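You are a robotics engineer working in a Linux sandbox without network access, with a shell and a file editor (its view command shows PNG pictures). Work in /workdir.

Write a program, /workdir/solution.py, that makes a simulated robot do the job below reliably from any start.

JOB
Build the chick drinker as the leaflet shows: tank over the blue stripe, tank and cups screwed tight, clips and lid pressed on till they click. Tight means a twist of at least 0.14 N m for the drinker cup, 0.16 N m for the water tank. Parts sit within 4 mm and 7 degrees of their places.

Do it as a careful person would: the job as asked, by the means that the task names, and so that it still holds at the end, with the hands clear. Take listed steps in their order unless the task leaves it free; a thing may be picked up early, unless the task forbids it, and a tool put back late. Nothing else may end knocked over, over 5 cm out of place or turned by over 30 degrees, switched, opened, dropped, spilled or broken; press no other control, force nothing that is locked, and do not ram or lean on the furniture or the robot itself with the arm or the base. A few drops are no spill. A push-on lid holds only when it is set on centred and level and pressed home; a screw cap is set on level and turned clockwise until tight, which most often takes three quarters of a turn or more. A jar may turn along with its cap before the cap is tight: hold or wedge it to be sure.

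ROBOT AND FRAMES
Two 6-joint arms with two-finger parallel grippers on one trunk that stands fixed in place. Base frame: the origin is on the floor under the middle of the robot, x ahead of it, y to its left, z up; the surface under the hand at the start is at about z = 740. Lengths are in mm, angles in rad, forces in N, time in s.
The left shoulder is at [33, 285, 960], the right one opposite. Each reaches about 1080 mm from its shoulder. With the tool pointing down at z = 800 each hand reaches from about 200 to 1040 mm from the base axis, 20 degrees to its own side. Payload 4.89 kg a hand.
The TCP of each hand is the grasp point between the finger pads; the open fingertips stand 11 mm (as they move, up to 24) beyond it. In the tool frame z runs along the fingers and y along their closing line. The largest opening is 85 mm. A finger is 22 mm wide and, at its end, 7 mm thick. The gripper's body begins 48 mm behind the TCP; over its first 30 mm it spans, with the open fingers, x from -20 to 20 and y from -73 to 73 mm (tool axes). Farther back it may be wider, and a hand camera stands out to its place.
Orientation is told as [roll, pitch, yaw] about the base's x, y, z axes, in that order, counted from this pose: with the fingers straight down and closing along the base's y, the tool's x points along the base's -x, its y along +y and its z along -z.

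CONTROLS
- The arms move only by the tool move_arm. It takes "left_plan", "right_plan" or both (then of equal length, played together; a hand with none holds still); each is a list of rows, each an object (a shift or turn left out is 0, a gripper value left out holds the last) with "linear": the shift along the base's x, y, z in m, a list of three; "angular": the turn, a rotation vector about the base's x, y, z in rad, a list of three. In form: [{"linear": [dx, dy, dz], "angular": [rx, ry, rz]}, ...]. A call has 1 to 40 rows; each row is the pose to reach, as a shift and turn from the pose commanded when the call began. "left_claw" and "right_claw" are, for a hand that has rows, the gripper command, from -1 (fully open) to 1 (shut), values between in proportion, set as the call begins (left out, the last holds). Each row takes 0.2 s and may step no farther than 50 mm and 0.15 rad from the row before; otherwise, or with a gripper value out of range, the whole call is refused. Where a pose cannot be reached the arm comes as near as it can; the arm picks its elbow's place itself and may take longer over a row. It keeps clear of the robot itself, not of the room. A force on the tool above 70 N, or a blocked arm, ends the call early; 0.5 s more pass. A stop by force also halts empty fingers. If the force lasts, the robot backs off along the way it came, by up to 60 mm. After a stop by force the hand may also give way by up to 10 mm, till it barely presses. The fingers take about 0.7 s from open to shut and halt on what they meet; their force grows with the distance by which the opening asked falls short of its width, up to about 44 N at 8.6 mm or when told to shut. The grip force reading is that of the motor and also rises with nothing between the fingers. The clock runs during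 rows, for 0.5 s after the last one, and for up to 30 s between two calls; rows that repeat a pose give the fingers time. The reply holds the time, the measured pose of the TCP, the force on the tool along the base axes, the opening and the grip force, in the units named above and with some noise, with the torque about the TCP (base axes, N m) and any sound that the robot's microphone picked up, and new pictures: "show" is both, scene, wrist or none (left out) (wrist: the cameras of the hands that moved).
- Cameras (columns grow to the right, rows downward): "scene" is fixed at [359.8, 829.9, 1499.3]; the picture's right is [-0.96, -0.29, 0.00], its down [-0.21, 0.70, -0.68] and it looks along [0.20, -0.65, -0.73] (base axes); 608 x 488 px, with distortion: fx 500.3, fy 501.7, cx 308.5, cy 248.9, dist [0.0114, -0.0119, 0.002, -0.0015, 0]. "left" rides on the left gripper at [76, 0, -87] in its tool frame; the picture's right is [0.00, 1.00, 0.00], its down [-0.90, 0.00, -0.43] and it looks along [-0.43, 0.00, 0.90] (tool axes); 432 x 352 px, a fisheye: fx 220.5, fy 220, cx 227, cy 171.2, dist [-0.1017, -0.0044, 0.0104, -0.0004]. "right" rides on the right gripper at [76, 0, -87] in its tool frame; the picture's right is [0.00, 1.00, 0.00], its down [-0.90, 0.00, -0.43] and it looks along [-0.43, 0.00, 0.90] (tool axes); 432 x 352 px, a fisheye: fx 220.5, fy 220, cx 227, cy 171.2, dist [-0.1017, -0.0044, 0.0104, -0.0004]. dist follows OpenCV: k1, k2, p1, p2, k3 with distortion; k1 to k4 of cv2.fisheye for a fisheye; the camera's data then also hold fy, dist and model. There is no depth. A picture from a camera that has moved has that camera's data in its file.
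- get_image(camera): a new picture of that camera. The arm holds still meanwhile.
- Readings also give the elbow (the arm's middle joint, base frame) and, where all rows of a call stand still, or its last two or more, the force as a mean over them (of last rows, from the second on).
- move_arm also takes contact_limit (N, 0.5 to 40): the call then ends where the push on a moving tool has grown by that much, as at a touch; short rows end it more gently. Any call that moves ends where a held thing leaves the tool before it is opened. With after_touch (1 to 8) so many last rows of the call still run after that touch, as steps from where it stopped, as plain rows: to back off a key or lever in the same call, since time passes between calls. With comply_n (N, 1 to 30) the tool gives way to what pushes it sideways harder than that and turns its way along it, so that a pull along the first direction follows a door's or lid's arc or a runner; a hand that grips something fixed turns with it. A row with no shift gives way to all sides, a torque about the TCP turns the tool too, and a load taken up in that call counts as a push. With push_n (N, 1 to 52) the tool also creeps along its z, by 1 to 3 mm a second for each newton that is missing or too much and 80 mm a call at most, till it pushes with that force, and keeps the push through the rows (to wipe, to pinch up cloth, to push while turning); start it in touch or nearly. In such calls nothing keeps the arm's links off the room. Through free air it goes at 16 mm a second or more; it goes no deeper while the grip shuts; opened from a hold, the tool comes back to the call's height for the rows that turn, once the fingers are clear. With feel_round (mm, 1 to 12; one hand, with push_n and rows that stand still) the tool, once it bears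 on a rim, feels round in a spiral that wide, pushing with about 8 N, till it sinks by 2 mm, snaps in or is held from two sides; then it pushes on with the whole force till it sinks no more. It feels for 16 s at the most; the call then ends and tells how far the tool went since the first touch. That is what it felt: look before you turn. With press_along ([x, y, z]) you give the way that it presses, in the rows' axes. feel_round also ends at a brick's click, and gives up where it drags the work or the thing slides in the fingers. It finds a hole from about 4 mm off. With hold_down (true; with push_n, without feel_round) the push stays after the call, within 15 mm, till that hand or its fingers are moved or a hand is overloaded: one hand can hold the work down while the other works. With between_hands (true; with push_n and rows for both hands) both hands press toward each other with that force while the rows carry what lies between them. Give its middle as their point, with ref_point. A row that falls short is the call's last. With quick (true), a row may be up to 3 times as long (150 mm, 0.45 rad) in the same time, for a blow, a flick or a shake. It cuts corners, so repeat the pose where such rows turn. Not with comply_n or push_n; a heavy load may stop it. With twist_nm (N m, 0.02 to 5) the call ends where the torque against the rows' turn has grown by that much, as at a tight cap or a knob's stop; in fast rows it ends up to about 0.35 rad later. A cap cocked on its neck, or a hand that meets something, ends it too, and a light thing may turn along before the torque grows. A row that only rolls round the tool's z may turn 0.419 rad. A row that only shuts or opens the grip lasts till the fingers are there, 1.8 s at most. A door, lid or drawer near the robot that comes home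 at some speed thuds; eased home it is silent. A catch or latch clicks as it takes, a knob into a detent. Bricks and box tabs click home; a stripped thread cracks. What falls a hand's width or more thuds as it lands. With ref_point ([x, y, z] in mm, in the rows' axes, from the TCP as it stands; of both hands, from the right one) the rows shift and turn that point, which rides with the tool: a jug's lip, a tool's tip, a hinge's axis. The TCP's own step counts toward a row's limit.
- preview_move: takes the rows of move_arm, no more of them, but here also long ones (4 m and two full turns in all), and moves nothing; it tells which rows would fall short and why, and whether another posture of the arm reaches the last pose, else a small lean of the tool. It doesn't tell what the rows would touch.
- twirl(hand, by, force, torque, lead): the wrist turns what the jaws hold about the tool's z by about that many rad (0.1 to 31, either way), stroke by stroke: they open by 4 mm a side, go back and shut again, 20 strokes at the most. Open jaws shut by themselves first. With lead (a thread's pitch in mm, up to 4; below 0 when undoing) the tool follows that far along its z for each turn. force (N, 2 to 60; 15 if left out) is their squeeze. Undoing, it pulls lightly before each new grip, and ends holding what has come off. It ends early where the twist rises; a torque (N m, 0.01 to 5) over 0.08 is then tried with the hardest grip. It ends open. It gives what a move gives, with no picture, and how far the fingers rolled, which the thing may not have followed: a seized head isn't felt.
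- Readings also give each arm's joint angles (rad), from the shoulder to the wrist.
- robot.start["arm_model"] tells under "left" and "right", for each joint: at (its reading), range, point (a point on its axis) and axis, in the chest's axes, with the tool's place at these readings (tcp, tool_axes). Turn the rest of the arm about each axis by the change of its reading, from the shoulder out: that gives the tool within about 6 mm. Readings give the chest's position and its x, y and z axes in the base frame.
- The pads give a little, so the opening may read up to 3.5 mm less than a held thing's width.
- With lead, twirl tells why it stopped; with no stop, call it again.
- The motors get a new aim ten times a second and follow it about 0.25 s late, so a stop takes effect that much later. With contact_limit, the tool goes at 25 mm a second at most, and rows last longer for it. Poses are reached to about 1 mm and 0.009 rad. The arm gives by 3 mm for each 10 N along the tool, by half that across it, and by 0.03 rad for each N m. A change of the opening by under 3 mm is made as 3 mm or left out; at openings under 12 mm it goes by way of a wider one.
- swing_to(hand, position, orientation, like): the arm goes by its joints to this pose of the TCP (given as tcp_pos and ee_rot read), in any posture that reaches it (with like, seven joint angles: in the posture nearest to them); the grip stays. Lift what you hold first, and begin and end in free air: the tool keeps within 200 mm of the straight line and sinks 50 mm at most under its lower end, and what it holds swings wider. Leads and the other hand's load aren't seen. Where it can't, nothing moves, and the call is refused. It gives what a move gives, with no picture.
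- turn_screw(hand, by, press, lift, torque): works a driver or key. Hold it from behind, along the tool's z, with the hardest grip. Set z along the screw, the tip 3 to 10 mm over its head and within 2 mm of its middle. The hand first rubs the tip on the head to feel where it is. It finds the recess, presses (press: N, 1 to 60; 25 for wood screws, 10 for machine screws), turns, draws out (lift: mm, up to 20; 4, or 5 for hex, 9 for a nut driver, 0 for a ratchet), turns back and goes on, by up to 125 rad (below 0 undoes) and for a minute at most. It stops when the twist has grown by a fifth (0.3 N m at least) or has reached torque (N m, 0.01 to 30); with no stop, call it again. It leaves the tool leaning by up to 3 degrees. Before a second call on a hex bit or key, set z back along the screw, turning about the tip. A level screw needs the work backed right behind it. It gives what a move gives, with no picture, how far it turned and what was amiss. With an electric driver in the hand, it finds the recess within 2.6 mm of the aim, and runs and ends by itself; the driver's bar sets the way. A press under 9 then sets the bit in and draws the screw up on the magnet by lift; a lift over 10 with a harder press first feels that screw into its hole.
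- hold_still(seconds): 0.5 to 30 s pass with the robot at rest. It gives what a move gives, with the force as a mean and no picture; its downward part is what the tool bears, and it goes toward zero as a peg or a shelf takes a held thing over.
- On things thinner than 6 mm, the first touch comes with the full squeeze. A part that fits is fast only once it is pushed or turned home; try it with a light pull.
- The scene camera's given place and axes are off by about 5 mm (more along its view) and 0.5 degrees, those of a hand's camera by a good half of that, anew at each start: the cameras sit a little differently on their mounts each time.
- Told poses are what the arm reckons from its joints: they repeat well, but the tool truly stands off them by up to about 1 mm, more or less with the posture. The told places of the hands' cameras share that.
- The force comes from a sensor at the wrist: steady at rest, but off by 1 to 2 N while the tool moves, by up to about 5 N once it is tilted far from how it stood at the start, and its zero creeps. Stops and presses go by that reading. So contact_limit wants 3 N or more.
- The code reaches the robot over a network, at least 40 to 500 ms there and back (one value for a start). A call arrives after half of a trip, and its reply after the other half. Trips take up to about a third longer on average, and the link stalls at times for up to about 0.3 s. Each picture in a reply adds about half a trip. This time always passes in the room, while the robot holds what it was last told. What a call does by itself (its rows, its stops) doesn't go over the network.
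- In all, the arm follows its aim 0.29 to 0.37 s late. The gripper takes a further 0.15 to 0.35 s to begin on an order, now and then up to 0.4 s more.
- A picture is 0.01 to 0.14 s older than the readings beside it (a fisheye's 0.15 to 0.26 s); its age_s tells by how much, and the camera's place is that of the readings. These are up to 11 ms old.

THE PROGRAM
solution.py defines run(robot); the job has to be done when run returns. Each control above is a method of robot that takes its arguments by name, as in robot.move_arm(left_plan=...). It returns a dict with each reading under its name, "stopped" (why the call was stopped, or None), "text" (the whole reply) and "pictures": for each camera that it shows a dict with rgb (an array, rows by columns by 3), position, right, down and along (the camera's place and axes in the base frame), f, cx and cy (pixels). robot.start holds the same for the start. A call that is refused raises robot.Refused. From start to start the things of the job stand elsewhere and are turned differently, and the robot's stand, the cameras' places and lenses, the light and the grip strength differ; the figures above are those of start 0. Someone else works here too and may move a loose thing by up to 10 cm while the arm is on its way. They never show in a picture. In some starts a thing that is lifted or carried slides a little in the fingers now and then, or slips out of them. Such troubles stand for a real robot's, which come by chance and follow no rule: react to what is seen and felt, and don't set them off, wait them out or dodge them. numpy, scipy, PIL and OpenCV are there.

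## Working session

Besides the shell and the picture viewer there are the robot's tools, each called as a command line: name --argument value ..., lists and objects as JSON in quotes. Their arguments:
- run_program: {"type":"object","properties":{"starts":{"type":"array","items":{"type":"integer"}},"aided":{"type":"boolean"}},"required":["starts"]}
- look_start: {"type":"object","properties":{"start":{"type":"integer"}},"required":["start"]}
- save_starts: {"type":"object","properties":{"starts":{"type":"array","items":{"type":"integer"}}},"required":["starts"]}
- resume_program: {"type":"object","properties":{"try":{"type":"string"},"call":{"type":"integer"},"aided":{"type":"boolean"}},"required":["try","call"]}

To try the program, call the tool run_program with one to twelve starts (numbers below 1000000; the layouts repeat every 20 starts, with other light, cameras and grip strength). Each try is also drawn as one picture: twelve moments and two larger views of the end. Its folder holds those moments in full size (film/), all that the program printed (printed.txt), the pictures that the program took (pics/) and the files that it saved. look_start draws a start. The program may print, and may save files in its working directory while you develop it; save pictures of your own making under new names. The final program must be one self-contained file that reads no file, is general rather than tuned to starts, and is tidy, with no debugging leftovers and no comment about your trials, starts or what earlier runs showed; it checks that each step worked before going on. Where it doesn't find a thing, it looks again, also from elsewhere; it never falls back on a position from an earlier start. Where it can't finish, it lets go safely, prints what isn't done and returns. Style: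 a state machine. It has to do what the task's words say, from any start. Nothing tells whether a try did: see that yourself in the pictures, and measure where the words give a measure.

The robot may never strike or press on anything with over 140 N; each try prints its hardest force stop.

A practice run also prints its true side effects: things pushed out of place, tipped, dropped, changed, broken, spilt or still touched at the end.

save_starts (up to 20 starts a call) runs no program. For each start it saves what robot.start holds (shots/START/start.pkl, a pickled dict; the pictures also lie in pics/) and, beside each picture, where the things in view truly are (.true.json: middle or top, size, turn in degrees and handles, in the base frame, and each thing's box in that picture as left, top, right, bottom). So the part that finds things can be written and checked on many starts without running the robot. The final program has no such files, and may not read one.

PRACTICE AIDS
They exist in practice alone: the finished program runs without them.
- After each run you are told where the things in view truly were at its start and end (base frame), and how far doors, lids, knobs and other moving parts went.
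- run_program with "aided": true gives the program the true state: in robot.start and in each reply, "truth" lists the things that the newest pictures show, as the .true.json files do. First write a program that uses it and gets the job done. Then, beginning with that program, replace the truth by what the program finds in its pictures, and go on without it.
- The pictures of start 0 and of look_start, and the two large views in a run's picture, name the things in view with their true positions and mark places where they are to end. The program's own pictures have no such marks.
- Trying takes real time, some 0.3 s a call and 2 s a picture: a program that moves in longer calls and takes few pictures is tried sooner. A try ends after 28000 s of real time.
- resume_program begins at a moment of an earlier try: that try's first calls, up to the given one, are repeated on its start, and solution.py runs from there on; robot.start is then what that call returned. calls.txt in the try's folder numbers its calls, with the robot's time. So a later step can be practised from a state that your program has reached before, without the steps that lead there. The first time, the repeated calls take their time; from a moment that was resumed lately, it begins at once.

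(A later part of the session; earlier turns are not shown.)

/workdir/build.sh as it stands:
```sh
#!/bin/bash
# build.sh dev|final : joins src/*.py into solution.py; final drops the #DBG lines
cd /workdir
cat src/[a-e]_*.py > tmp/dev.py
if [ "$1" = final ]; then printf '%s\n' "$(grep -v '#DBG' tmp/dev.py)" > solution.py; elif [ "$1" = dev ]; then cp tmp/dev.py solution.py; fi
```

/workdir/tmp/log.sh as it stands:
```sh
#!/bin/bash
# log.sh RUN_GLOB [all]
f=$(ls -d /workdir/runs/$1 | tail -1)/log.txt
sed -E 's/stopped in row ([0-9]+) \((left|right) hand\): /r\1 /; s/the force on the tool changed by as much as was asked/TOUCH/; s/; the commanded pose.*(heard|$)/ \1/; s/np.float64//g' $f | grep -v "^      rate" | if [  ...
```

```bash
cd /workdir && for s in 127 112 116 124; do echo "== $s"; tmp/log.sh 044_start$s all | grep -E -A1 "escape" | grep -v '^--' | paste - - | cut -c1-170; tmp/log.sh 044_start$s | grep -E "INJECT|dropped|identified|truths.*suspects \[ ?[0-9]" | cut -c1-170; done; tmp/log.sh 044_start127 all | grep -B14 -A16 "fell short" | cut -c1-200
```

```text
== 127
  escape [-8.49  8.49  0.  ]	    #387 934s r <839.3 -164.6 771.1 y2.983 t-0.021> w24.4 F [-1.3 -1.2  0. ] T [ 0.18 -0.23 -0.02] {'contact_limit': 5} 
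INJECT pipe
  dropped pipe<834.1 38.8 857.7 y-1.569 t0.005> last held [834.07  38.87 887.98] width 0.0
  truths [('pipe', [837.0, 40.0, 825.0], -90.0, 51)] suspects [831.82 -88.52 816.53]
  identified 1.67 pipe<824.9 40.1 816.2 y-1.570 t0.892> [836.6   40.06 825.65]
  truths [('pipe', [622.0, 258.0, 754.0], -60.0, 144)] suspects [619.59 255.61 757.62]
  identified 1.76 pipe<614.5 252.8 767.1 y2.088 t-0.625> [622.09 257.19 754.93]
  truths [('pipe', [450.0, 238.0, 754.0], 60.0, 90)] suspects [456.5  258.58 757.96]
  identified 1.53 pipe<436.3 244.4 754.8 y-2.166 t1.580> [449.31 236.89 754.66]
  truths [('pipe', [507.0, 241.0, 755.0], -90.0, 0)] suspects [506.36 238.52 757.91]
  identified 1.52 pipe<506.7 239.7 740.0 y-1.566 t0.000> [506.7  239.69 755.  ]
  truths [('clip', [725.0, 417.0, 749.0], 125.0, 0)] suspects [724.82 417.1  753.71]
  identified 1.56 clip<724.6 415.8 740.0 y-0.949 t0.000> [724.59 415.84 749.5 ]
  dropped clip<806.3 372.8 865.8 y-1.175 t0.003> last held [799.46 509.5  893.75] width 0.0
  truths [('clip', [806.0, 421.0, 749.0], 116.0, 0)] suspects [806.15 421.16 754.  ]
  identified 1.49 clip<804.8 420.4 740.0 y2.019 t0.000> [804.79 420.41 749.5 ]
  dropped plug<804.2 -131.3 857.4 y-1.087 t0.000> last held [ 738.64 -103.11  885.88] width 0.0
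  truths [('plug', [848.0, -173.0, 758.0], -64.0, 90)] suspects [ 844.28 -172.84  753.5 ]
  identified 1.07 plug<835.2 -171.2 757.7 y-0.166 t1.545> [ 847.06 -173.19  757.98]
  truths [('plug', [531.0, -90.0, 752.0], -151.0, 0)] suspects [528.33 -90.97 753.67]
  identified 1.47 plug<530.5 -90.1 740.0 y-2.629 t0.000> [530.5  -90.09 752.  ]
  dropped plug<781.9 281.7 857.4 y1.755 t0.002> last held [685.04 389.56 885.  ] width 0.0
  truths [('plug', [750.0, 350.0, 758.0], -70.0, 90)] suspects [747.62 348.66 753.71]
  identified 1.07 plug<738.8 343.6 758.5 y0.527 t1.530> [749.17 349.68 759.01]
  truths [('plug', [682.0, 332.0, 752.0], 28.0, 90)] suspects [683.14 333.14 753.76]
  identified 1.51 plug<681.5 331.7 740.0 y0.483 t0.000> [681.48 331.68 752.  ]
INJECT rim cup
  dropped cup<890.2 -161.6 807.9 y0.000 t0.005> last held [ 867.53 -155.13  792.05] width 6.4
  truths [('cup', [672.0, -65.0, 759.0], -113.0, 0)] suspects [672.14 -65.38 759.71]
  identified 1.39 cup<671.1 -64.8 740.0 y0.131 t0.000> [671.13 -64.76 759.  ]
  dropped float<469.8 -240.2 807.6 y-0.004 t0.002> last held [ 626.62 -396.27  858.27] width 0.0
  truths [('float', [490.0, -258.0, 761.0], 88.0, 0)] suspects [ 490.6  -258.19  755.87]
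  identified 1.63 float<489.4 -257.8 740.0 y0.327 t0.000> [ 489.43 -257.79  761.  ]
INJECT rim strainer
  dropped strainer<789.3 -194.7 807.6 y0.004 t0.007> last held [ 771.36 -176.68  793.18] width 5.6
  truths [('strainer', [638.0, -136.0, 760.0], 163.0, 0)] suspects [ 638.61 -135.    763.63]
  identified 1.68 strainer<637.4 -135.6 740.0 y2.150 t0.000> [ 637.42 -135.62  760.  ]
INJECT rim tank
  dropped tank<1001.6 -283.7 802.9 y-0.000 t0.003> last held [1014.64 -253.36  877.09] width 8.4
  truths [('tank', [608.0, 75.0, 810.0], -114.0, 0)] suspects [608.86  73.83 804.08]
  identified 1.75 tank<608.0 73.9 740.0 y-1.342 t0.000> [608.01  73.87 810.  ]
== 112
INJECT pipe
  dropped pipe<835.4 189.7 857.9 y-1.568 t0.003> last held [835.56 189.6  887.58] width 0.0
  truths [('pipe', [835.0, 191.0, 811.0], -90.0, 0)] suspects [832.29  53.42 859.69]
  identified 1.48 pipe<835.8 190.4 796.3 y-1.573 t0.008> [835.9  190.34 811.27]
  truths [('pipe', [619.0, 212.0, 755.0], -90.0, 0)] suspects [619.71 214.57 758.12]
  identified 1.50 pipe<620.0 211.0 740.0 y-1.565 t0.000> [619.96 211.   755.  ]
INJECT rim cup
  dropped cup<968.2 196.9 806.1 y-0.003 t0.006> last held [989.14 211.77 792.78] width 6.4
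  truths [('cup', [610.0, 191.0, 759.0], 95.0, 0)] suspects [608.46 189.43 760.52]
  identified 1.58 cup<610.6 190.0 740.0 y2.487 t0.000> [610.57 190.05 759.  ]
INJECT rim tank
  dropped tank<658.4 -263.8 808.3 y0.002 t0.004> last held [ 639.66 -246.14  874.15] width 5.6
  truths [('tank', [574.0, -195.0, 810.0], 29.0, 0)] suspects [ 574.99 -194.1   806.97]
  identified 1.69 tank<574.5 -195.6 740.0 y2.672 t0.000> [ 574.51 -195.6   810.  ]
INJECT rim strainer
  dropped strainer<749.9 0.8 808.0 y-0.002 t0.002> last held [774.57  -4.98 792.9 ] width 6.0
  truths [('strainer', [626.0, 7.0, 760.0], 141.0, 0)] suspects [618.7    7.65 767.47]
  identified 1.73 strainer<626.8 6.6 740.0 y-3.100 t0.000> [626.77   6.57 760.  ]
== 116
  escape [-8.49 -8.49  0.  ]	    #93 247s l <685.8 88.4 834.3 y-1.567 t-0.028> w22.0 F [ 1.1 -1.4  1.2] T [ 0.14  0.   -0.01] {'contact_limit': 5} r4 TOUCH 
  escape [ 0. 12.  0.]	    #152 403s l <565.0 363.1 769.8 y-0.499 t-0.003> w44.8 F [ 0.2 -0.3  0.2] T [0.03 0.03 0.  ] {'contact_limit': 5} 
INJECT pipe
  dropped pipe<685.3 90.4 858.6 y-1.567 t0.003> last held [685.22  90.23 888.7 ] width 0.0
  truths [('pipe', [685.0, 89.0, 811.0], -90.0, 0)] suspects [677.76 -44.59 854.17]
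  identified 1.52 pipe<684.6 89.0 796.6 y-1.571 t0.029> [685.08  89.   811.6 ]
  truths [('pipe', [380.0, -180.0, 755.0], -150.0, 0)] suspects [ 389.81 -174.1   757.97]
  identified 1.61 pipe<380.3 -180.2 740.0 y-2.617 t0.000> [ 380.29 -180.2   755.  ]
INJECT rim cup
  dropped cup<727.5 -235.9 808.1 y-0.004 t0.003> last held [ 710.02 -219.39  791.15] width 6.1
  truths [('cup', [815.0, -315.0, 759.0], 166.0, 0)] suspects [ 815.18 -315.49  762.76]
  identified 1.47 cup<815.6 -315.6 740.0 y2.161 t0.000> [ 815.55 -315.57  759.  ]
INJECT rim tank
  dropped tank<794.9 -29.7 808.1 y-0.002 t0.003> last held [817.02 -17.65 874.28] width 5.7
  truths [('tank', [420.0, 169.0, 810.0], 32.0, 0)] suspects [418.38 169.02 807.54]
  identified 1.80 tank<420.1 169.4 740.0 y2.954 t0.000> [420.15 169.41 810.  ]
INJECT rim strainer
  dropped strainer<479.9 -37.1 807.8 y-0.002 t0.004> last held [497.03 -54.56 792.25] width 5.7
  truths [('strainer', [452.0, 46.0, 760.0], 118.0, 0)] suspects [448.64  43.93 764.75]
  identified 1.68 strainer<452.5 46.0 740.0 y-2.347 t0.000> [452.5   45.99 760.  ]
== 124
INJECT pipe
  dropped pipe<835.6 272.0 858.0 y-1.576 t0.002> last held [835.68 272.09 888.45] width 0.0
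  truths [('pipe', [833.0, 269.0, 825.0], -90.0, 51)] suspects [838.59 399.37 827.25]
  identified 1.57 pipe<844.6 270.7 816.0 y-1.569 t0.885> [832.99 270.76 825.47]
  truths [('pipe', [521.0, 238.0, 754.0], -90.0, 90)] suspects [516.77 239.93 758.13]
  identified 1.47 pipe<504.9 239.9 760.5 y1.575 t-1.267> [519.17 239.82 756.04]
  truths [('pipe', [489.0, 238.0, 754.0], -90.0, 90)] suspects [485.59 238.69 757.99]
  identified 1.58 pipe<475.1 239.8 754.6 y1.481 t1.576> [490.1  239.89 754.49]
  truths [('pipe', [568.0, 205.0, 755.0], 60.0, 0)] suspects [568.91 208.01 757.46]
  identified 1.53 pipe<568.6 206.7 740.0 y1.046 t0.000> [568.58 206.69 755.  ]
INJECT rim cup
  dropped cup<723.0 6.8 807.7 y0.000 t0.003> last held [743.59  -5.4  790.95] width 6.0
  truths [('cup', [579.0, -133.0, 759.0], 73.0, 0)] suspects [ 580.24 -131.82  760.02]
  identified 1.31 cup<580.2 -132.4 740.0 y0.196 t0.000> [ 580.25 -132.36  759.  ]
INJECT rim tank
  dropped tank<906.4 -153.8 807.9 y0.002 t0.006> last held [ 888.94 -135.42  874.65] width 5.7
  truths [('tank', [665.0, -105.0, 810.0], 53.0, 0)] suspects [ 667.88 -104.48  806.82]
  identified 1.65 tank<665.9 -105.1 740.0 y-0.000 t0.000> [ 665.86 -105.09  810.  ]
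INJECT rim strainer
  dropped strainer<936.1 149.6 807.8 y0.002 t0.002> last held [955.02 135.23 797.55] width 5.7
  truths [('strainer', [603.0, 167.0, 760.0], 15.0, 0)] suspects [608.5  166.83 763.1 ]
  identified 1.64 strainer<603.2 167.6 740.0 y-2.000 t0.000> [603.18 167.57 760.  ]
  truth pipe<614.5 252.8 767.1 y2.088 t-0.625> off [ 0.09 -0.81  0.93] yaw -60.0 tilt 144
PLAN pipe
  pick right pipe<614.5 252.8 767.1 y2.088 t-0.625> Grip(width=np.int64(27), tips=0.0, along=0.0, turn=0.0, give=np.int64(15)) <620.4 256.2 766.0 y2.094 t-0.000> score 19.0 spot <500.0 210.0 772.1 y2.
GRASP pipe
    #116 333s r <620.2 256.3 808.8 y2.091 t-0.005> w40.9 F [-0.6 -0.3  0.1] T [ 0.05 -0.1   0.  ]  
    #117 334s r <620.2 256.3 807.8 y2.091 t-0.009> w40.9 F [ 0.1 -1.   0. ] T [ 0.14 -0.02  0.  ]  
    #118 336s r <620.1 256.4 765.7 y2.091 t-0.009> w40.9 F [ 0.3 -1.2  0.4] T [0.17 0.02 0.  ] {'contact_limit': 8} 
    #119 338s r <620.1 256.4 765.9 y2.098 t-0.009> w30.5 F [-0.1 -1.2  0.5] T [ 0.26 -0.02  0.01]  
    #120 340s r <620.8 256.0 833.9 y2.091 t-0.004> w30.5 F [-0.4 -0.4 -0.6] T [ 0.06 -0.09 -0.01]  
SET_DOWN pipe
  route 1.04 50 [<605.5 237.5 836.8 y2.092 t-0.000>, <495.6 212.2 836.8 y-1.615 t-0.000>]
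    #121 341s r <606.1 237.3 837.1 y2.089 t-0.004> w30.5 F [ 0.7 -0.1 -0.7] T [ 0.01  0.09 -0.01]  
    #122 345s r <547.5 222.8 836.6 y-0.050 t-0.486> w30.5 F [-0.8 -0.4 -1. ] T [ 0.06 -0.11  0.08]  
    #123 346s r <547.7 223.1 836.8 y-0.048 t-0.485> w30.5 F [-0.9 -0.6 -1.3] T [ 0.08 -0.12  0.09]   right hand out of reach, approached as far as the arm can: row 1 (row 1: joint 3 at its end (1 is a
TROUBLE the right arm fell short
RECOVER pipe
    #124 348s r <533.3 204.4 904.6 y-0.048 t-0.485> w30.5 F [-0.5  0.2 -1.5] T [-0.04 -0.08  0.05]  
SET_DOWN pipe
  route 3.09 50 [<533.3 204.4 904.6 y-0.196 t-0.000>, <495.6 212.2 904.6 y-1.615 t-0.000>]
    #125 351s r <495.5 212.2 904.4 y-1.620 t-0.005> w30.5 F [-0.3 -0.8 -1. ] T [ 0.12 -0.05 -0.01]  
    #126 354s r <495.5 211.7 838.0 y-2.097 t-0.948> w30.5 F [-2.6 -1.9 -1.7] T [ 0.11 -0.27 -0.33]  
    #127 picture [-0.79  0.92 -0.04]
  held 0.55 slide 0.1 (0.55)
  truth pipe<499.6 211.4 833.3 y2.411 t1.569> off [-0.37  0.9   0.29] yaw 61.0 tilt 90
    #128 360s r <495.5 212.1 788.0 y-2.106 t-0.948> w30.5 F [-2.  -1.1 -1. ] T [ 0.01 -0.28 -0.22] {'contact_limit': 6} 
    #129 363s r <495.6 212.2 772.1 y-2.106 t-0.948> w30.5 F [-2.2 -0.9 -0.4] T [-0.04 -0.36 -0.21] {'contact_limit': 4} 
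    #130 364s r <495.6 212.4 772.6 y-2.103 t-0.948> w44.5 F [-2.8  0.2  2.9] T [ 0.02 -0.35 -0.24]  
    #131 366s r <543.4 184.6 811.4 y-2.106 t-0.948> w44.0 F [-1.8 -0.6  0. ] T [-0.04 -0.23 -0.16]  
PLAN pipe
SEARCH pipe
    #132 368s r <543.0 184.3 1060.8 y-2.105 t-0.944> w44.0 F [-2.4 -0.4 -0.3] T [ 0.   -0.24 -0.18]  
```

```bash
cd /workdir && ./build.sh final && awk 'length>100' solution.py; diff tmp/solution_042.py solution.py; python -c "import solution"; md5sum solution.py
```

```text
1255c1255
<         return bool(self.load) and self.width < self.load_width - 6
---
>         return bool(self.load) and self.width < max(self.load_width - 6, 1)
2155c2155
<         aside = self.planner.escape(arm)
---
>         start, aside = arm.pose.origin, self.planner.escape(arm)
2157,2158c2157,2158
<             arm.move(arm.pose.shifted(aside + 4 * UP), 8)
<         arm.move(pick.lookout.shifted(aside), 20)
---
>             arm.feel(aside + 4 * UP, 5, 1)
>         arm.move(pick.lookout.shifted((arm.pose.origin - start) * (1, 1, 0)), 20)
2287,2289c2287,2294
<             self.world.forget(arm.load)
<             self.world.leads.append(arm.last_held)
<             arm.load = None
---
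>             arm.set_jaws(0)
>             if arm.width > 2:  # the jaws have caught it by an edge
>                 arm.load.pose = arm.load.pose.shifted(-UP * arm.grip_depth / 2)
>                 arm.load_width, self.leeway = arm.width, 45
>             else:
>                 self.world.forget(arm.load)
>                 self.world.leads.append(arm.last_held)
>                 arm.load = None
75d019dabdc7baecb6ed49c9f17f1388  solution.py
```

run_program --starts '[130,131,132,133,134,135,136,137,138,139,140,141]'

```text
start 130: the program ran to its end; ended at 1395 s after 521 calls; force stops 0; side effects: none; picture: runs/045_start130/film.png
truly, at the start (base frame, mm): square pipe middle [500.0, 198.0, 755.0], turned -155.0 degrees; end plug middle [816.0, 387.0, 752.0], turned -91.0 degrees; end plug middle [584.0, 451.0, 752.0], turned -126.0 degrees; cup float middle [829.0, 158.0, 761.0], turned -28.0 degrees; cup float middle [893.0, 11.0, 761.0], turned 114.0 degrees; cup float middle [822.0, -97.0, 761.0], turned 94.0 degrees; tank strainer middle [733.0, -225.0, 760.0], turned -141.0 degrees; saddle clip middle [630.0, 526.0, 749.0], turned -25.0 degrees; saddle clip middle [688.0, 423.0, 749.0], turned -166.0 degrees; drinker cup middle [522.0, 49.0, 759.0], turned 78.0 degrees; drinker cup middle [758.0, -98.0, 759.0], turned 77.0 degrees; drinker cup middle [493.0, -70.0, 759.0], turned -163.0 degrees; water tank middle [633.0, -280.0, 810.0], turned 169.0 degrees; tank lid middle [713.0, 589.0, 754.0], turned -177.0 degrees; drinker stand middle [735.0, 180.0, 779.0], turned -90.0 degrees; leaflet middle [1044.0, 81.0, 873.0], turned -92.0 degrees
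truly, at the end (base frame, mm): square pipe middle [735.0, 179.0, 811.0], turned -90.0 degrees; end plug middle [735.0, 17.0, 807.0], turned -90.0 degrees; end plug middle [735.0, 342.0, 807.0], turned 90.0 degrees; cup float middle [736.0, 59.0, 855.0], turned 2.0 degrees; cup float middle [735.0, 139.0, 855.0], turned 113.0 degrees; cup float middle [735.0, 219.0, 855.0], turned 107.0 degrees; tank strainer middle [735.0, 301.0, 954.0], turned -96.0 degrees; saddle clip middle [735.0, 100.0, 814.0], turned -90.0 degrees; saddle clip middle [735.0, 260.0, 814.0], turned 89.0 degrees; drinker cup middle [735.0, 139.0, 837.0], turned 77.0 degrees; drinker cup middle [735.0, 59.0, 837.0], turned 107.0 degrees; drinker cup middle [735.0, 219.0, 837.0], turned -132.0 degrees; water tank middle [735.0, 301.0, 888.0], turned -128.0 degrees; tank lid middle [735.0, 301.0, 981.0], turned 153.0 degrees; drinker stand middle [735.0, 180.0, 779.0], turned -90.0 degrees
grasp: the jaws did not shut on the cup
The drinker is built.

start 131: the program ran to its end; ended at 1772 s after 643 calls; force stops 0; side effects: none; picture: runs/045_start131/film.png
truly, at the start (base frame, mm): square pipe middle [482.0, 370.0, 755.0], turned -86.0 degrees; end plug middle [751.0, 536.0, 752.0], turned -84.0 degrees; end plug middle [690.0, 559.0, 752.0], turned 64.0 degrees; cup float middle [492.0, 33.0, 761.0], turned -156.0 degrees; cup float middle [753.0, -47.0, 761.0], turned 96.0 degrees; cup float middle [463.0, -46.0, 761.0], turned -3.0 degrees; tank strainer middle [717.0, -355.0, 760.0], turned 100.0 degrees; saddle clip middle [570.0, 207.0, 749.0], turned -16.0 degrees; saddle clip middle [681.0, 416.0, 749.0], turned -130.0 degrees; drinker cup middle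 [821.0, -221.0, 759.0], turned -84.0 degrees; drinker cup middle [730.0, -116.0, 759.0], turned 149.0 degrees; drinker cup middle [553.0, -208.0, 759.0], turned 48.0 degrees; water tank middle [610.0, 5.0, 810.0], turned -34.0 degrees; tank lid middle [767.0, 383.0, 754.0], turned 144.0 degrees; drinker stand middle [735.0, 180.0, 779.0], turned -90.0 degrees
truly, at the end (base frame, mm): square pipe middle [735.0, 179.0, 811.0], turned -90.0 degrees; end plug middle [735.0, 17.0, 807.0], turned -90.0 degrees; end plug middle [735.0, 342.0, 807.0], turned 90.0 degrees; cup float middle [735.0, 139.0, 855.0], turned -141.0 degrees; cup float middle [736.0, 60.0, 855.0], turned 109.0 degrees; cup float middle [734.0, 219.0, 855.0], turned 26.0 degrees; tank strainer middle [734.0, 301.0, 954.0], turned -169.0 degrees; saddle clip middle [735.0, 100.0, 814.0], turned -90.0 degrees; saddle clip middle [735.0, 260.0, 814.0], turned -90.0 degrees; drinker cup middle [735.0, 139.0, 837.0], turned -24.0 degrees; drinker cup middle [735.0, 59.0, 837.0], turned 164.0 degrees; drinker cup middle [735.0, 219.0, 837.0], turned 79.0 degrees; water tank middle [735.0, 301.0, 888.0], turned 14.0 degrees; tank lid middle [734.0, 301.0, 981.0], turned 174.0 degrees; drinker stand middle [735.0, 180.0, 779.0], turned -90.0 degrees
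the pipe is not in its place
grasp: the jaws did not shut on the strainer
The drinker is built.

start 132: the program ran to its end; ended at 1741 s after 583 calls; force stops 0; side effects: none; picture: runs/045_start132/film.png
truly, at the start (base frame, mm): square pipe middle [727.0, 279.0, 755.0], turned -92.0 degrees; end plug middle [876.0, 603.0, 752.0], turned 147.0 degrees; end plug middle [956.0, 302.0, 752.0], turned -155.0 degrees; cup float middle [642.0, -47.0, 761.0], turned -58.0 degrees; cup float middle [749.0, 77.0, 761.0], turned 83.0 degrees; cup float middle [720.0, -93.0, 761.0], turned -136.0 degrees; tank strainer middle [749.0, 3.0, 760.0], turned 142.0 degrees; saddle clip middle [641.0, 425.0, 749.0], turned -41.0 degrees; saddle clip middle [824.0, 495.0, 749.0], turned 174.0 degrees; drinker cup middle [868.0, -130.0, 759.0], turned -11.0 degrees; drinker cup middle [982.0, 189.0, 759.0], turned 95.0 degrees; drinker cup middle [882.0, -50.0, 759.0], turned 168.0 degrees; water tank middle [657.0, -263.0, 810.0], turned 27.0 degrees; tank lid middle [1103.0, 424.0, 754.0], turned -89.0 degrees; drinker stand middle [835.0, 230.0, 779.0], turned -90.0 degrees
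truly, at the end (base frame, mm): square pipe middle [835.0, 229.0, 811.0], turned -90.0 degrees; end plug middle [835.0, 392.0, 807.0], turned 90.0 degrees; end plug middle [835.0, 67.0, 807.0], turned -90.0 degrees; cup float middle [835.0, 270.0, 855.0], turned -28.0 degrees; cup float middle [835.0, 110.0, 855.0], turned 144.0 degrees; cup float middle [834.0, 190.0, 855.0], turned -121.0 degrees; tank strainer middle [835.0, 351.0, 954.0], turned -158.0 degrees; saddle clip middle [835.0, 150.0, 814.0], turned -90.0 degrees; saddle clip middle [835.0, 310.0, 814.0], turned 90.0 degrees; drinker cup middle [835.0, 269.0, 837.0], turned 18.0 degrees; drinker cup middle [835.0, 189.0, 837.0], turned 47.0 degrees; drinker cup middle [835.0, 109.0, 837.0], turned -162.0 degrees; water tank middle [835.0, 351.0, 888.0], turned 77.0 degrees; tank lid middle [835.0, 351.0, 981.0], turned -106.0 degrees; drinker stand middle [835.0, 230.0, 779.0], turned -90.0 degrees
The drinker is built.

start 133: the program ran to its end; ended at 1732 s after 649 calls; force stops 0; side effects: none; picture: runs/045_start133/film.png
truly, at the start (base frame, mm): square pipe middle [669.0, 272.0, 755.0], turned 94.0 degrees; end plug middle [807.0, 606.0, 752.0], turned 173.0 degrees; end plug middle [514.0, 483.0, 752.0], turned -118.0 degrees; cup float middle [884.0, 140.0, 761.0], turned 166.0 degrees; cup float middle [549.0, 39.0, 761.0], turned -102.0 degrees; cup float middle [511.0, -115.0, 761.0], turned -6.0 degrees; tank strainer middle [741.0, -28.0, 760.0], turned 19.0 degrees; saddle clip middle [805.0, 418.0, 749.0], turned -56.0 degrees; saddle clip middle [717.0, 492.0, 749.0], turned 172.0 degrees; drinker cup middle [903.0, -95.0, 759.0], turned -25.0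 degrees; drinker cup middle [877.0, 24.0, 759.0], turned -150.0 degrees; drinker cup middle [555.0, 133.0, 759.0], turned -97.0 degrees; water tank middle [992.0, -163.0, 810.0], turned 42.0 degrees; tank lid middle [902.0, 312.0, 754.0], turned -39.0 degrees; drinker stand middle [785.0, 230.0, 779.0], turned -90.0 degrees
truly, at the end (base frame, mm): square pipe middle [784.0, 229.0, 811.0], turned -89.0 degrees; end plug middle [781.0, 391.0, 807.0], turned 91.0 degrees; end plug middle [786.0, 66.0, 807.0], turned -89.0 degrees; cup float middle [786.0, 109.0, 855.0], turned 168.0 degrees; cup float middle [785.0, 189.0, 855.0], turned -71.0 degrees; cup float middle [783.0, 268.0, 855.0], turned 39.0 degrees; tank strainer middle [782.0, 350.0, 954.0], turned 95.0 degrees; saddle clip middle [784.0, 150.0, 814.0], turned -89.0 degrees; saddle clip middle [783.0, 309.0, 814.0], turned 91.0 degrees; drinker cup middle [783.0, 269.0, 837.0], turned -24.0 degrees; drinker cup middle [785.0, 109.0, 837.0], turned -134.0 degrees; drinker cup middle [784.0, 189.0, 837.0], turned -80.0 degrees; water tank middle [782.0, 351.0, 888.0], turned 96.0 degrees; tank lid middle [782.0, 350.0, 981.0], turned -39.0 degrees; drinker stand middle [784.0, 229.0, 779.0], turned -89.0 degrees
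The drinker is built.

start 134: the program ran to its end; ended at 1545 s after 611 calls; force stops 0; side effects: none; picture: runs/045_start134/film.png
truly, at the start (base frame, mm): square pipe middle [600.0, 259.0, 755.0], turned 97.0 degrees; end plug middle [962.0, 251.0, 752.0], turned 160.0 degrees; end plug middle [972.0, 537.0, 752.0], turned 53.0 degrees; cup float middle [675.0, -255.0, 761.0], turned -36.0 degrees; cup float middle [628.0, -194.0, 761.0], turned 88.0 degrees; cup float middle [784.0, -177.0, 761.0], turned -9.0 degrees; tank strainer middle [708.0, 124.0, 760.0], turned -173.0 degrees; saddle clip middle [887.0, 522.0, 749.0], turned -122.0 degrees; saddle clip middle [930.0, 377.0, 749.0], turned 47.0 degrees; drinker cup middle [686.0, 237.0, 759.0], turned 8.0 degrees; drinker cup middle [948.0, 180.0, 759.0], turned 72.0 degrees; drinker cup middle [868.0, -119.0, 759.0], turned -3.0 degrees; water tank middle [774.0, -41.0, 810.0], turned 81.0 degrees; tank lid middle [574.0, 484.0, 754.0], turned 5.0 degrees
truly, at the end (base frame, mm): square pipe middle [835.0, 229.0, 811.0], turned -90.0 degrees; end plug middle [835.0, 67.0, 807.0], turned -90.0 degrees; end plug middle [835.0, 392.0, 807.0], turned 90.0 degrees; cup float middle [835.0, 268.0, 855.0], turned -7.0 degrees; cup float middle [835.0, 190.0, 855.0], turned 119.0 degrees; cup float middle [835.0, 110.0, 855.0], turned -24.0 degrees; tank strainer middle [835.0, 351.0, 954.0], turned -113.0 degrees; saddle clip middle [835.0, 150.0, 814.0], turned -90.0 degrees; saddle clip middle [835.0, 310.0, 814.0], turned 90.0 degrees; drinker cup middle [835.0, 109.0, 837.0], turned 8.0 degrees; drinker cup middle [835.0, 189.0, 837.0], turned 46.0 degrees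; drinker cup middle [835.0, 269.0, 837.0], turned -7.0 degrees; water tank middle [835.0, 351.0, 888.0], turned 145.0 degrees; tank lid middle [835.0, 351.0, 981.0], turned -10.0 degrees; drinker stand middle [835.0, 230.0, 779.0], turned -90.0 degrees
grasp: the cup has left the fingers
The drinker is built.

start 135: the program ran to its end; ended at 1511 s after 586 calls; force stops 0; side effects: none; picture: runs/045_start135/film.png
truly, at the start (base frame, mm): square pipe middle [586.0, 278.0, 755.0], turned 117.0 degrees; end plug middle [917.0, 303.0, 752.0], turned 102.0 degrees; end plug middle [757.0, 468.0, 752.0], turned 114.0 degrees; cup float middle [596.0, -46.0, 761.0], turned -107.0 degrees; cup float middle [661.0, -319.0, 761.0], turned -24.0 degrees; cup float middle [916.0, -287.0, 761.0], turned -163.0 degrees; tank strainer middle [893.0, -109.0, 760.0], turned -30.0 degrees; saddle clip middle [763.0, 284.0, 749.0], turned -160.0 degrees; saddle clip middle [902.0, 453.0, 749.0], turned 8.0 degrees; drinker cup middle [701.0, -402.0, 759.0], turned 0.0 degrees; drinker cup middle [746.0, -183.0, 759.0], turned 60.0 degrees; drinker cup middle [660.0, -248.0, 759.0], turned 65.0 degrees; water tank middle [880.0, 145.0, 810.0], turned 2.0 degrees; tank lid middle [823.0, 298.0, 754.0], turned 98.0 degrees; drinker stand middle [785.0, 80.0, 779.0], turned -90.0 degrees
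truly, at the end (base frame, mm): square pipe middle [785.0, 80.0, 811.0], turned -90.0 degrees; end plug middle [785.0, -83.0, 807.0], turned -90.0 degrees; end plug middle [785.0, 242.0, 807.0], turned 90.0 degrees; cup float middle [785.0, -40.0, 855.0], turned -77.0 degrees; cup float middle [784.0, 119.0, 855.0], turned 65.0 degrees; cup float middle [784.0, 40.0, 855.0], turned -103.0 degrees; tank strainer middle [785.0, 202.0, 954.0], turned 6.0 degrees; saddle clip middle [785.0, 0.0, 814.0], turned -90.0 degrees; saddle clip middle [785.0, 160.0, 814.0], turned -90.0 degrees; drinker cup middle [785.0, 120.0, 837.0], turned 7.0 degrees; drinker cup middle [784.0, -40.0, 837.0], turned 90.0 degrees; drinker cup middle [785.0, 40.0, 837.0], turned 64.0 degrees; water tank middle [785.0, 202.0, 888.0], turned 20.0 degrees; tank lid middle [785.0, 202.0, 981.0], turned 52.0 degrees; drinker stand middle [785.0, 80.0, 779.0], turned -90.0 degrees
align: the cup has left the fingers
The drinker is built.

start 136: the program ran to its end; ended at 1458 s after 525 calls; force stops 0; side effects: none; picture: runs/045_start136/film.png
truly, at the start (base frame, mm): square pipe middle [570.0, 158.0, 755.0], turned -94.0 degrees; end plug middle [615.0, 360.0, 752.0], turned 128.0 degrees; end plug middle [452.0, 333.0, 752.0], turned 171.0 degrees; cup float middle [495.0, -279.0, 761.0], turned -175.0 degrees; cup float middle [700.0, -167.0, 761.0], turned 158.0 degrees; cup float middle [671.0, -98.0, 761.0], turned -31.0 degrees; tank strainer middle [479.0, -37.0, 760.0], turned 116.0 degrees; saddle clip middle [516.0, 379.0, 749.0], turned -31.0 degrees; saddle clip middle [400.0, 204.0, 749.0], turned -171.0 degrees; drinker cup middle [548.0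, -219.0, 759.0], turned 89.0 degrees; drinker cup middle [727.0, -236.0, 759.0], turned 168.0 degrees; drinker cup middle [640.0, -402.0, 759.0], turned 23.0 degrees; water tank middle [794.0, -30.0, 810.0], turned 31.0 degrees; tank lid middle [739.0, 466.0, 754.0], turned -153.0 degrees; drinker stand middle [685.0, 130.0, 779.0], turned -90.0 degrees
truly, at the end (base frame, mm): square pipe middle [685.0, 129.0, 811.0], turned -90.0 degrees; end plug middle [686.0, -33.0, 807.0], turned -90.0 degrees; end plug middle [685.0, 292.0, 807.0], turned 90.0 degrees; cup float middle [685.0, 169.0, 855.0], turned -129.0 degrees; cup float middle [685.0, 89.0, 855.0], turned 173.0 degrees; cup float middle [686.0, 10.0, 855.0], turned -1.0 degrees; tank strainer middle [684.0, 251.0, 954.0], turned 161.0 degrees; saddle clip middle [685.0, 210.0, 814.0], turned -90.0 degrees; saddle clip middle [685.0, 50.0, 814.0], turned 90.0 degrees; drinker cup middle [685.0, 89.0, 837.0], turned 121.0 degrees; drinker cup middle [686.0, 9.0, 837.0], turned -162.0 degrees; drinker cup middle [685.0, 169.0, 837.0], turned 72.0 degrees; water tank middle [685.0, 251.0, 888.0], turned 63.0 degrees; tank lid middle [684.0, 251.0, 981.0], turned -153.0 degrees; drinker stand middle [685.0, 130.0, 779.0], turned -90.0 degrees
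The drinker is built.

start 137: the program ran to its end; ended at 1413 s after 525 calls; force stops 0; side effects: none; picture: runs/045_start137/film.png
truly, at the start (base frame, mm): square pipe middle [542.0, 301.0, 755.0], turned -166.0 degrees; end plug middle [891.0, 239.0, 752.0], turned -164.0 degrees; end plug middle [690.0, 457.0, 752.0], turned 35.0 degrees; cup float middle [606.0, -153.0, 761.0], turned 171.0 degrees; cup float middle [921.0, -51.0, 761.0], turned 77.0 degrees; cup float middle [734.0, -173.0, 761.0], turned 58.0 degrees; tank strainer middle [792.0, -99.0, 760.0], turned -123.0 degrees; saddle clip middle [830.0, 534.0, 749.0], turned 39.0 degrees; saddle clip middle [709.0, 545.0, 749.0], turned 178.0 degrees; drinker cup middle [483.0, -44.0, 759.0], turned 151.0 degrees; drinker cup middle [834.0, 65.0, 759.0], turned 158.0 degrees; drinker cup middle [653.0, 131.0, 759.0], turned 156.0 degrees; water tank middle [890.0, -152.0, 810.0], turned 59.0 degrees; tank lid middle [911.0, 521.0, 754.0], turned 90.0 degrees; drinker stand middle [785.0, 280.0, 779.0], turned -90.0 degrees
truly, at the end (base frame, mm): square pipe middle [785.0, 279.0, 811.0], turned -90.0 degrees; end plug middle [785.0, 117.0, 807.0], turned -90.0 degrees; end plug middle [786.0, 442.0, 807.0], turned 90.0 degrees; cup float middle [786.0, 239.0, 855.0], turned -144.0 degrees; cup float middle [786.0, 319.0, 855.0], turned 92.0 degrees; cup float middle [786.0, 159.0, 855.0], turned 88.0 degrees; tank strainer middle [785.0, 401.0, 954.0], turned -93.0 degrees; saddle clip middle [785.0, 360.0, 814.0], turned 90.0 degrees; saddle clip middle [785.0, 200.0, 814.0], turned 89.0 degrees; drinker cup middle [785.0, 319.0, 837.0], turned -177.0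 degrees; drinker cup middle [785.0, 159.0, 837.0], turned 159.0 degrees; drinker cup middle [785.0, 239.0, 837.0], turned 171.0 degrees; water tank middle [785.0, 401.0, 888.0], turned 122.0 degrees; tank lid middle [785.0, 401.0, 981.0], turned 89.0 degrees; drinker stand middle [785.0, 280.0, 779.0], turned -90.0 degrees
The drinker is built.

start 138: the program ran to its end; ended at 1845 s after 684 calls; force stops 0; side effects: none; picture: runs/045_start138/film.png
truly, at the start (base frame, mm): square pipe middle [740.0, 172.0, 755.0], turned -92.0 degrees; end plug middle [742.0, 401.0, 752.0], turned -153.0 degrees; end plug middle [991.0, 480.0, 752.0], turned -118.0 degrees; cup float middle [696.0, -129.0, 761.0], turned 4.0 degrees; cup float middle [589.0, -98.0, 761.0], turned -44.0 degrees; cup float middle [757.0, -48.0, 761.0], turned -109.0 degrees; tank strainer middle [952.0, -8.0, 760.0], turned -100.0 degrees; saddle clip middle [797.0, 287.0, 749.0], turned 57.0 degrees; saddle clip middle [674.0, 390.0, 749.0], turned 21.0 degrees; drinker cup middle [660.0, 33.0, 759.0], turned 54.0 degrees; drinker cup middle [878.0, -149.0, 759.0], turned 93.0 degrees; drinker cup middle [860.0, -244.0, 759.0], turned 86.0 degrees; water tank middle [853.0, 20.0, 810.0], turned 68.0 degrees; tank lid middle [876.0, 506.0, 754.0], turned -93.0 degrees; drinker stand middle [885.0, 230.0, 779.0], turned -90.0 degrees
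truly, at the end (base frame, mm): square pipe middle [885.0, 229.0, 811.0], turned -90.0 degrees; end plug middle [885.0, 67.0, 807.0], turned -90.0 degrees; end plug middle [885.0, 392.0, 807.0], turned 90.0 degrees; cup float middle [885.0, 189.0, 855.0], turned 34.0 degrees; cup float middle [885.0, 269.0, 855.0], turned 31.0 degrees; cup float middle [885.0, 110.0, 855.0], turned -94.0 degrees; tank strainer middle [885.0, 351.0, 954.0], turned 11.0 degrees; saddle clip middle [885.0, 150.0, 814.0], turned 90.0 degrees; saddle clip middle [885.0, 310.0, 814.0], turned 90.0 degrees; drinker cup middle [885.0, 109.0, 837.0], turned 69.0 degrees; drinker cup middle [885.0, 189.0, 837.0], turned 119.0 degrees; drinker cup middle [885.0, 269.0, 837.0], turned 116.0 degrees; water tank middle [885.0, 351.0, 888.0], turned 82.0 degrees; tank lid middle [885.0, 351.0, 981.0], turned -92.0 degrees; drinker stand middle [885.0, 230.0, 779.0], turned -90.0 degrees
grasp: the jaws did not shut on the clip
set_down: the clip has left the fingers
set_down: the strainer has left the fingers
The drinker is built.

start 139: the program ran to its end; ended at 1566 s after 520 calls; force stops 0; side effects: none; picture: runs/045_start139/film.png
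truly, at the start (base frame, mm): square pipe middle [590.0, 271.0, 755.0], turned 110.0 degrees; end plug middle [708.0, 542.0, 752.0], turned -154.0 degrees; end plug middle [506.0, 616.0, 752.0], turned -34.0 degrees; cup float middle [581.0, -105.0, 761.0], turned -25.0 degrees; cup float middle [762.0, -210.0, 761.0], turned -17.0 degrees; cup float middle [443.0, 39.0, 761.0], turned -83.0 degrees; tank strainer middle [812.0, -113.0, 760.0], turned 175.0 degrees; saddle clip middle [555.0, 561.0, 749.0], turned 120.0 degrees; saddle clip middle [706.0, 441.0, 749.0], turned -86.0 degrees; drinker cup middle [745.0, -1.0, 759.0], turned 12.0 degrees; drinker cup middle [667.0, -102.0, 759.0], turned 84.0 degrees; drinker cup middle [865.0, -233.0, 759.0], turned -35.0 degrees; water tank middle [848.0, 120.0, 810.0], turned -85.0 degrees; tank lid middle [635.0, 523.0, 754.0], turned 86.0 degrees; drinker stand middle [735.0, 230.0, 779.0], turned -90.0 degrees; leaflet middle [1032.0, 228.0, 873.0], turned -90.0 degrees
truly, at the end (base frame, mm): square pipe middle [735.0, 229.0, 811.0], turned -90.0 degrees; end plug middle [735.0, 67.0, 807.0], turned -90.0 degrees; end plug middle [735.0, 392.0, 807.0], turned 90.0 degrees; cup float middle [736.0, 110.0, 855.0], turned 6.0 degrees; cup float middle [735.0, 270.0, 855.0], turned 74.0 degrees; cup float middle [736.0, 190.0, 855.0], turned -68.0 degrees; tank strainer middle [735.0, 352.0, 954.0], turned -155.0 degrees; saddle clip middle [735.0, 150.0, 814.0], turned 90.0 degrees; saddle clip middle [735.0, 310.0, 814.0], turned -90.0 degrees; drinker cup middle [735.0, 109.0, 837.0], turned 12.0 degrees; drinker cup middle [735.0, 189.0, 837.0], turned 115.0 degrees; drinker cup middle [735.0, 269.0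, 837.0], turned -19.0 degrees; water tank middle [735.0, 351.0, 888.0], turned -68.0 degrees; tank lid middle [735.0, 352.0, 981.0], turned 71.0 degrees; drinker stand middle [735.0, 230.0, 779.0], turned -90.0 degrees
The drinker is built.

start 140: the program ran to its end; ended at 1380 s after 538 calls; force stops 0; side effects: none; picture: runs/045_start140/film.png
truly, at the start (base frame, mm): square pipe middle [605.0, 118.0, 755.0], turned -102.0 degrees; end plug middle [493.0, 536.0, 752.0], turned -156.0 degrees; end plug middle [850.0, 400.0, 752.0], turned -40.0 degrees; cup float middle [489.0, -236.0, 761.0], turned -19.0 degrees; cup float middle [456.0, -177.0, 761.0], turned 147.0 degrees; cup float middle [512.0, 47.0, 761.0], turned 167.0 degrees; tank strainer middle [774.0, -37.0, 760.0], turned -86.0 degrees; saddle clip middle [566.0, 539.0, 749.0], turned -77.0 degrees; saddle clip middle [506.0, 417.0, 749.0], turned 71.0 degrees; drinker cup middle [895.0, 21.0, 759.0], turned -5.0 degrees; drinker cup middle [896.0, -166.0, 759.0], turned 116.0 degrees; drinker cup middle [710.0, -172.0, 759.0], turned 72.0 degrees; water tank middle [773.0, -310.0, 810.0], turned 59.0 degrees; tank lid middle [741.0, 441.0, 754.0], turned 132.0 degrees; drinker stand middle [735.0, 180.0, 779.0], turned -90.0 degrees
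truly, at the end (base frame, mm): square pipe middle [735.0, 179.0, 811.0], turned -90.0 degrees; end plug middle [735.0, 342.0, 807.0], turned 90.0 degrees; end plug middle [734.0, 17.0, 807.0], turned -90.0 degrees; cup float middle [735.0, 219.0, 855.0], turned 26.0 degrees; cup float middle [735.0, 140.0, 855.0], turned -167.0 degrees; cup float middle [735.0, 59.0, 855.0], turned -178.0 degrees; tank strainer middle [736.0, 301.0, 954.0], turned -56.0 degrees; saddle clip middle [735.0, 100.0, 814.0], turned -90.0 degrees; saddle clip middle [735.0, 260.0, 814.0], turned 90.0 degrees; drinker cup middle [735.0, 219.0, 837.0], turned -31.0 degrees; drinker cup middle [735.0, 139.0, 837.0], turned -169.0 degrees; drinker cup middle [734.0, 59.0, 837.0], turned 101.0 degrees; water tank middle [735.0, 301.0, 888.0], turned 109.0 degrees; tank lid middle [736.0, 301.0, 981.0], turned 87.0 degrees; drinker stand middle [735.0, 180.0, 779.0], turned -90.0 degrees
The drinker is built.

start 141: the program ran to its end; ended at 1349 s after 512 calls; force stops 0; side effects: none; picture: runs/045_start141/film.png
truly, at the start (base frame, mm): square pipe middle [649.0, 100.0, 755.0], turned -89.0 degrees; end plug middle [535.0, 203.0, 752.0], turned 71.0 degrees; end plug middle [779.0, 428.0, 752.0], turned -23.0 degrees; cup float middle [494.0, -205.0, 761.0], turned 80.0 degrees; cup float middle [846.0, -56.0, 761.0], turned 37.0 degrees; cup float middle [588.0, -56.0, 761.0], turned 94.0 degrees; tank strainer middle [760.0, -127.0, 760.0], turned 107.0 degrees; saddle clip middle [834.0, 375.0, 749.0], turned -12.0 degrees; saddle clip middle [695.0, 508.0, 749.0], turned -103.0 degrees; drinker cup middle [520.0, 89.0, 759.0], turned -37.0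 degrees; drinker cup middle [752.0, -276.0, 759.0], turned 145.0 degrees; drinker cup middle [840.0, -208.0, 759.0], turned 88.0 degrees; water tank middle [761.0, -26.0, 810.0], turned 46.0 degrees; tank lid middle [596.0, 374.0, 754.0], turned -142.0 degrees; drinker stand middle [735.0, 180.0, 779.0], turned -90.0 degrees
truly, at the end (base frame, mm): square pipe middle [734.0, 180.0, 811.0], turned -90.0 degrees; end plug middle [734.0, 17.0, 807.0], turned -90.0 degrees; end plug middle [735.0, 342.0, 807.0], turned 90.0 degrees; cup float middle [735.0, 219.0, 855.0], turned 110.0 degrees; cup float middle [735.0, 60.0, 855.0], turned 52.0 degrees; cup float middle [735.0, 140.0, 855.0], turned 124.0 degrees; tank strainer middle [735.0, 302.0, 954.0], turned 137.0 degrees; saddle clip middle [735.0, 260.0, 814.0], turned -90.0 degrees; saddle clip middle [734.0, 100.0, 814.0], turned -91.0 degrees; drinker cup middle [734.0, 60.0, 837.0], turned -20.0 degrees; drinker cup middle [735.0, 220.0, 837.0], turned 150.0 degrees; drinker cup middle [734.0, 140.0, 837.0], turned 163.0 degrees; water tank middle [735.0, 302.0, 888.0], turned 93.0 degrees; tank lid middle [735.0, 302.0, 981.0], turned -143.0 degrees; drinker stand middle [734.0, 180.0, 779.0], turned -90.0 degrees
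The drinker is built.
```

```bash
cd /workdir && md5sum solution.py && wc -l solution.py && python3 -m py_compile solution.py && ls runs | tail -14 && grep -nE "open\(|truth|pickle|imwrite|\.save\(" solution.py; for d in runs/045_*; do echo "== $d"; cat $d/printed.txt | head -20; done
```

```text
75d019dabdc7baecb6ed49c9f17f1388  solution.py
2318 solution.py
044_start124
044_start127
045_start130
045_start131
045_start132
045_start133
045_start134
045_start135
045_start136
045_start137
045_start138
045_start139
045_start140
045_start141
== runs/045_start130
grasp: the jaws did not shut on the cup
The drinker is built.
== runs/045_start131
the pipe is not in its place
grasp: the jaws did not shut on the strainer
The drinker is built.
== runs/045_start132
The drinker is built.
== runs/045_start133
The drinker is built.
== runs/045_start134
grasp: the cup has left the fingers
The drinker is built.
== runs/045_start135
align: the cup has left the fingers
The drinker is built.
== runs/045_start136
The drinker is built.
== runs/045_start137
The drinker is built.
== runs/045_start138
grasp: the jaws did not shut on the clip
set_down: the clip has left the fingers
set_down: the strainer has left the fingers
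The drinker is built.
== runs/045_start139
The drinker is built.
== runs/045_start140
The drinker is built.
== runs/045_start141
The drinker is built.
```

```bash
cd /workdir && ls runs/045_start138 runs/045_start131
```

```text
runs/045_start131:
calls.txt
film
film.png
pics
printed.txt
solution.py

runs/045_start138:
calls.txt
film
film.png
pics
printed.txt
solution.py
```

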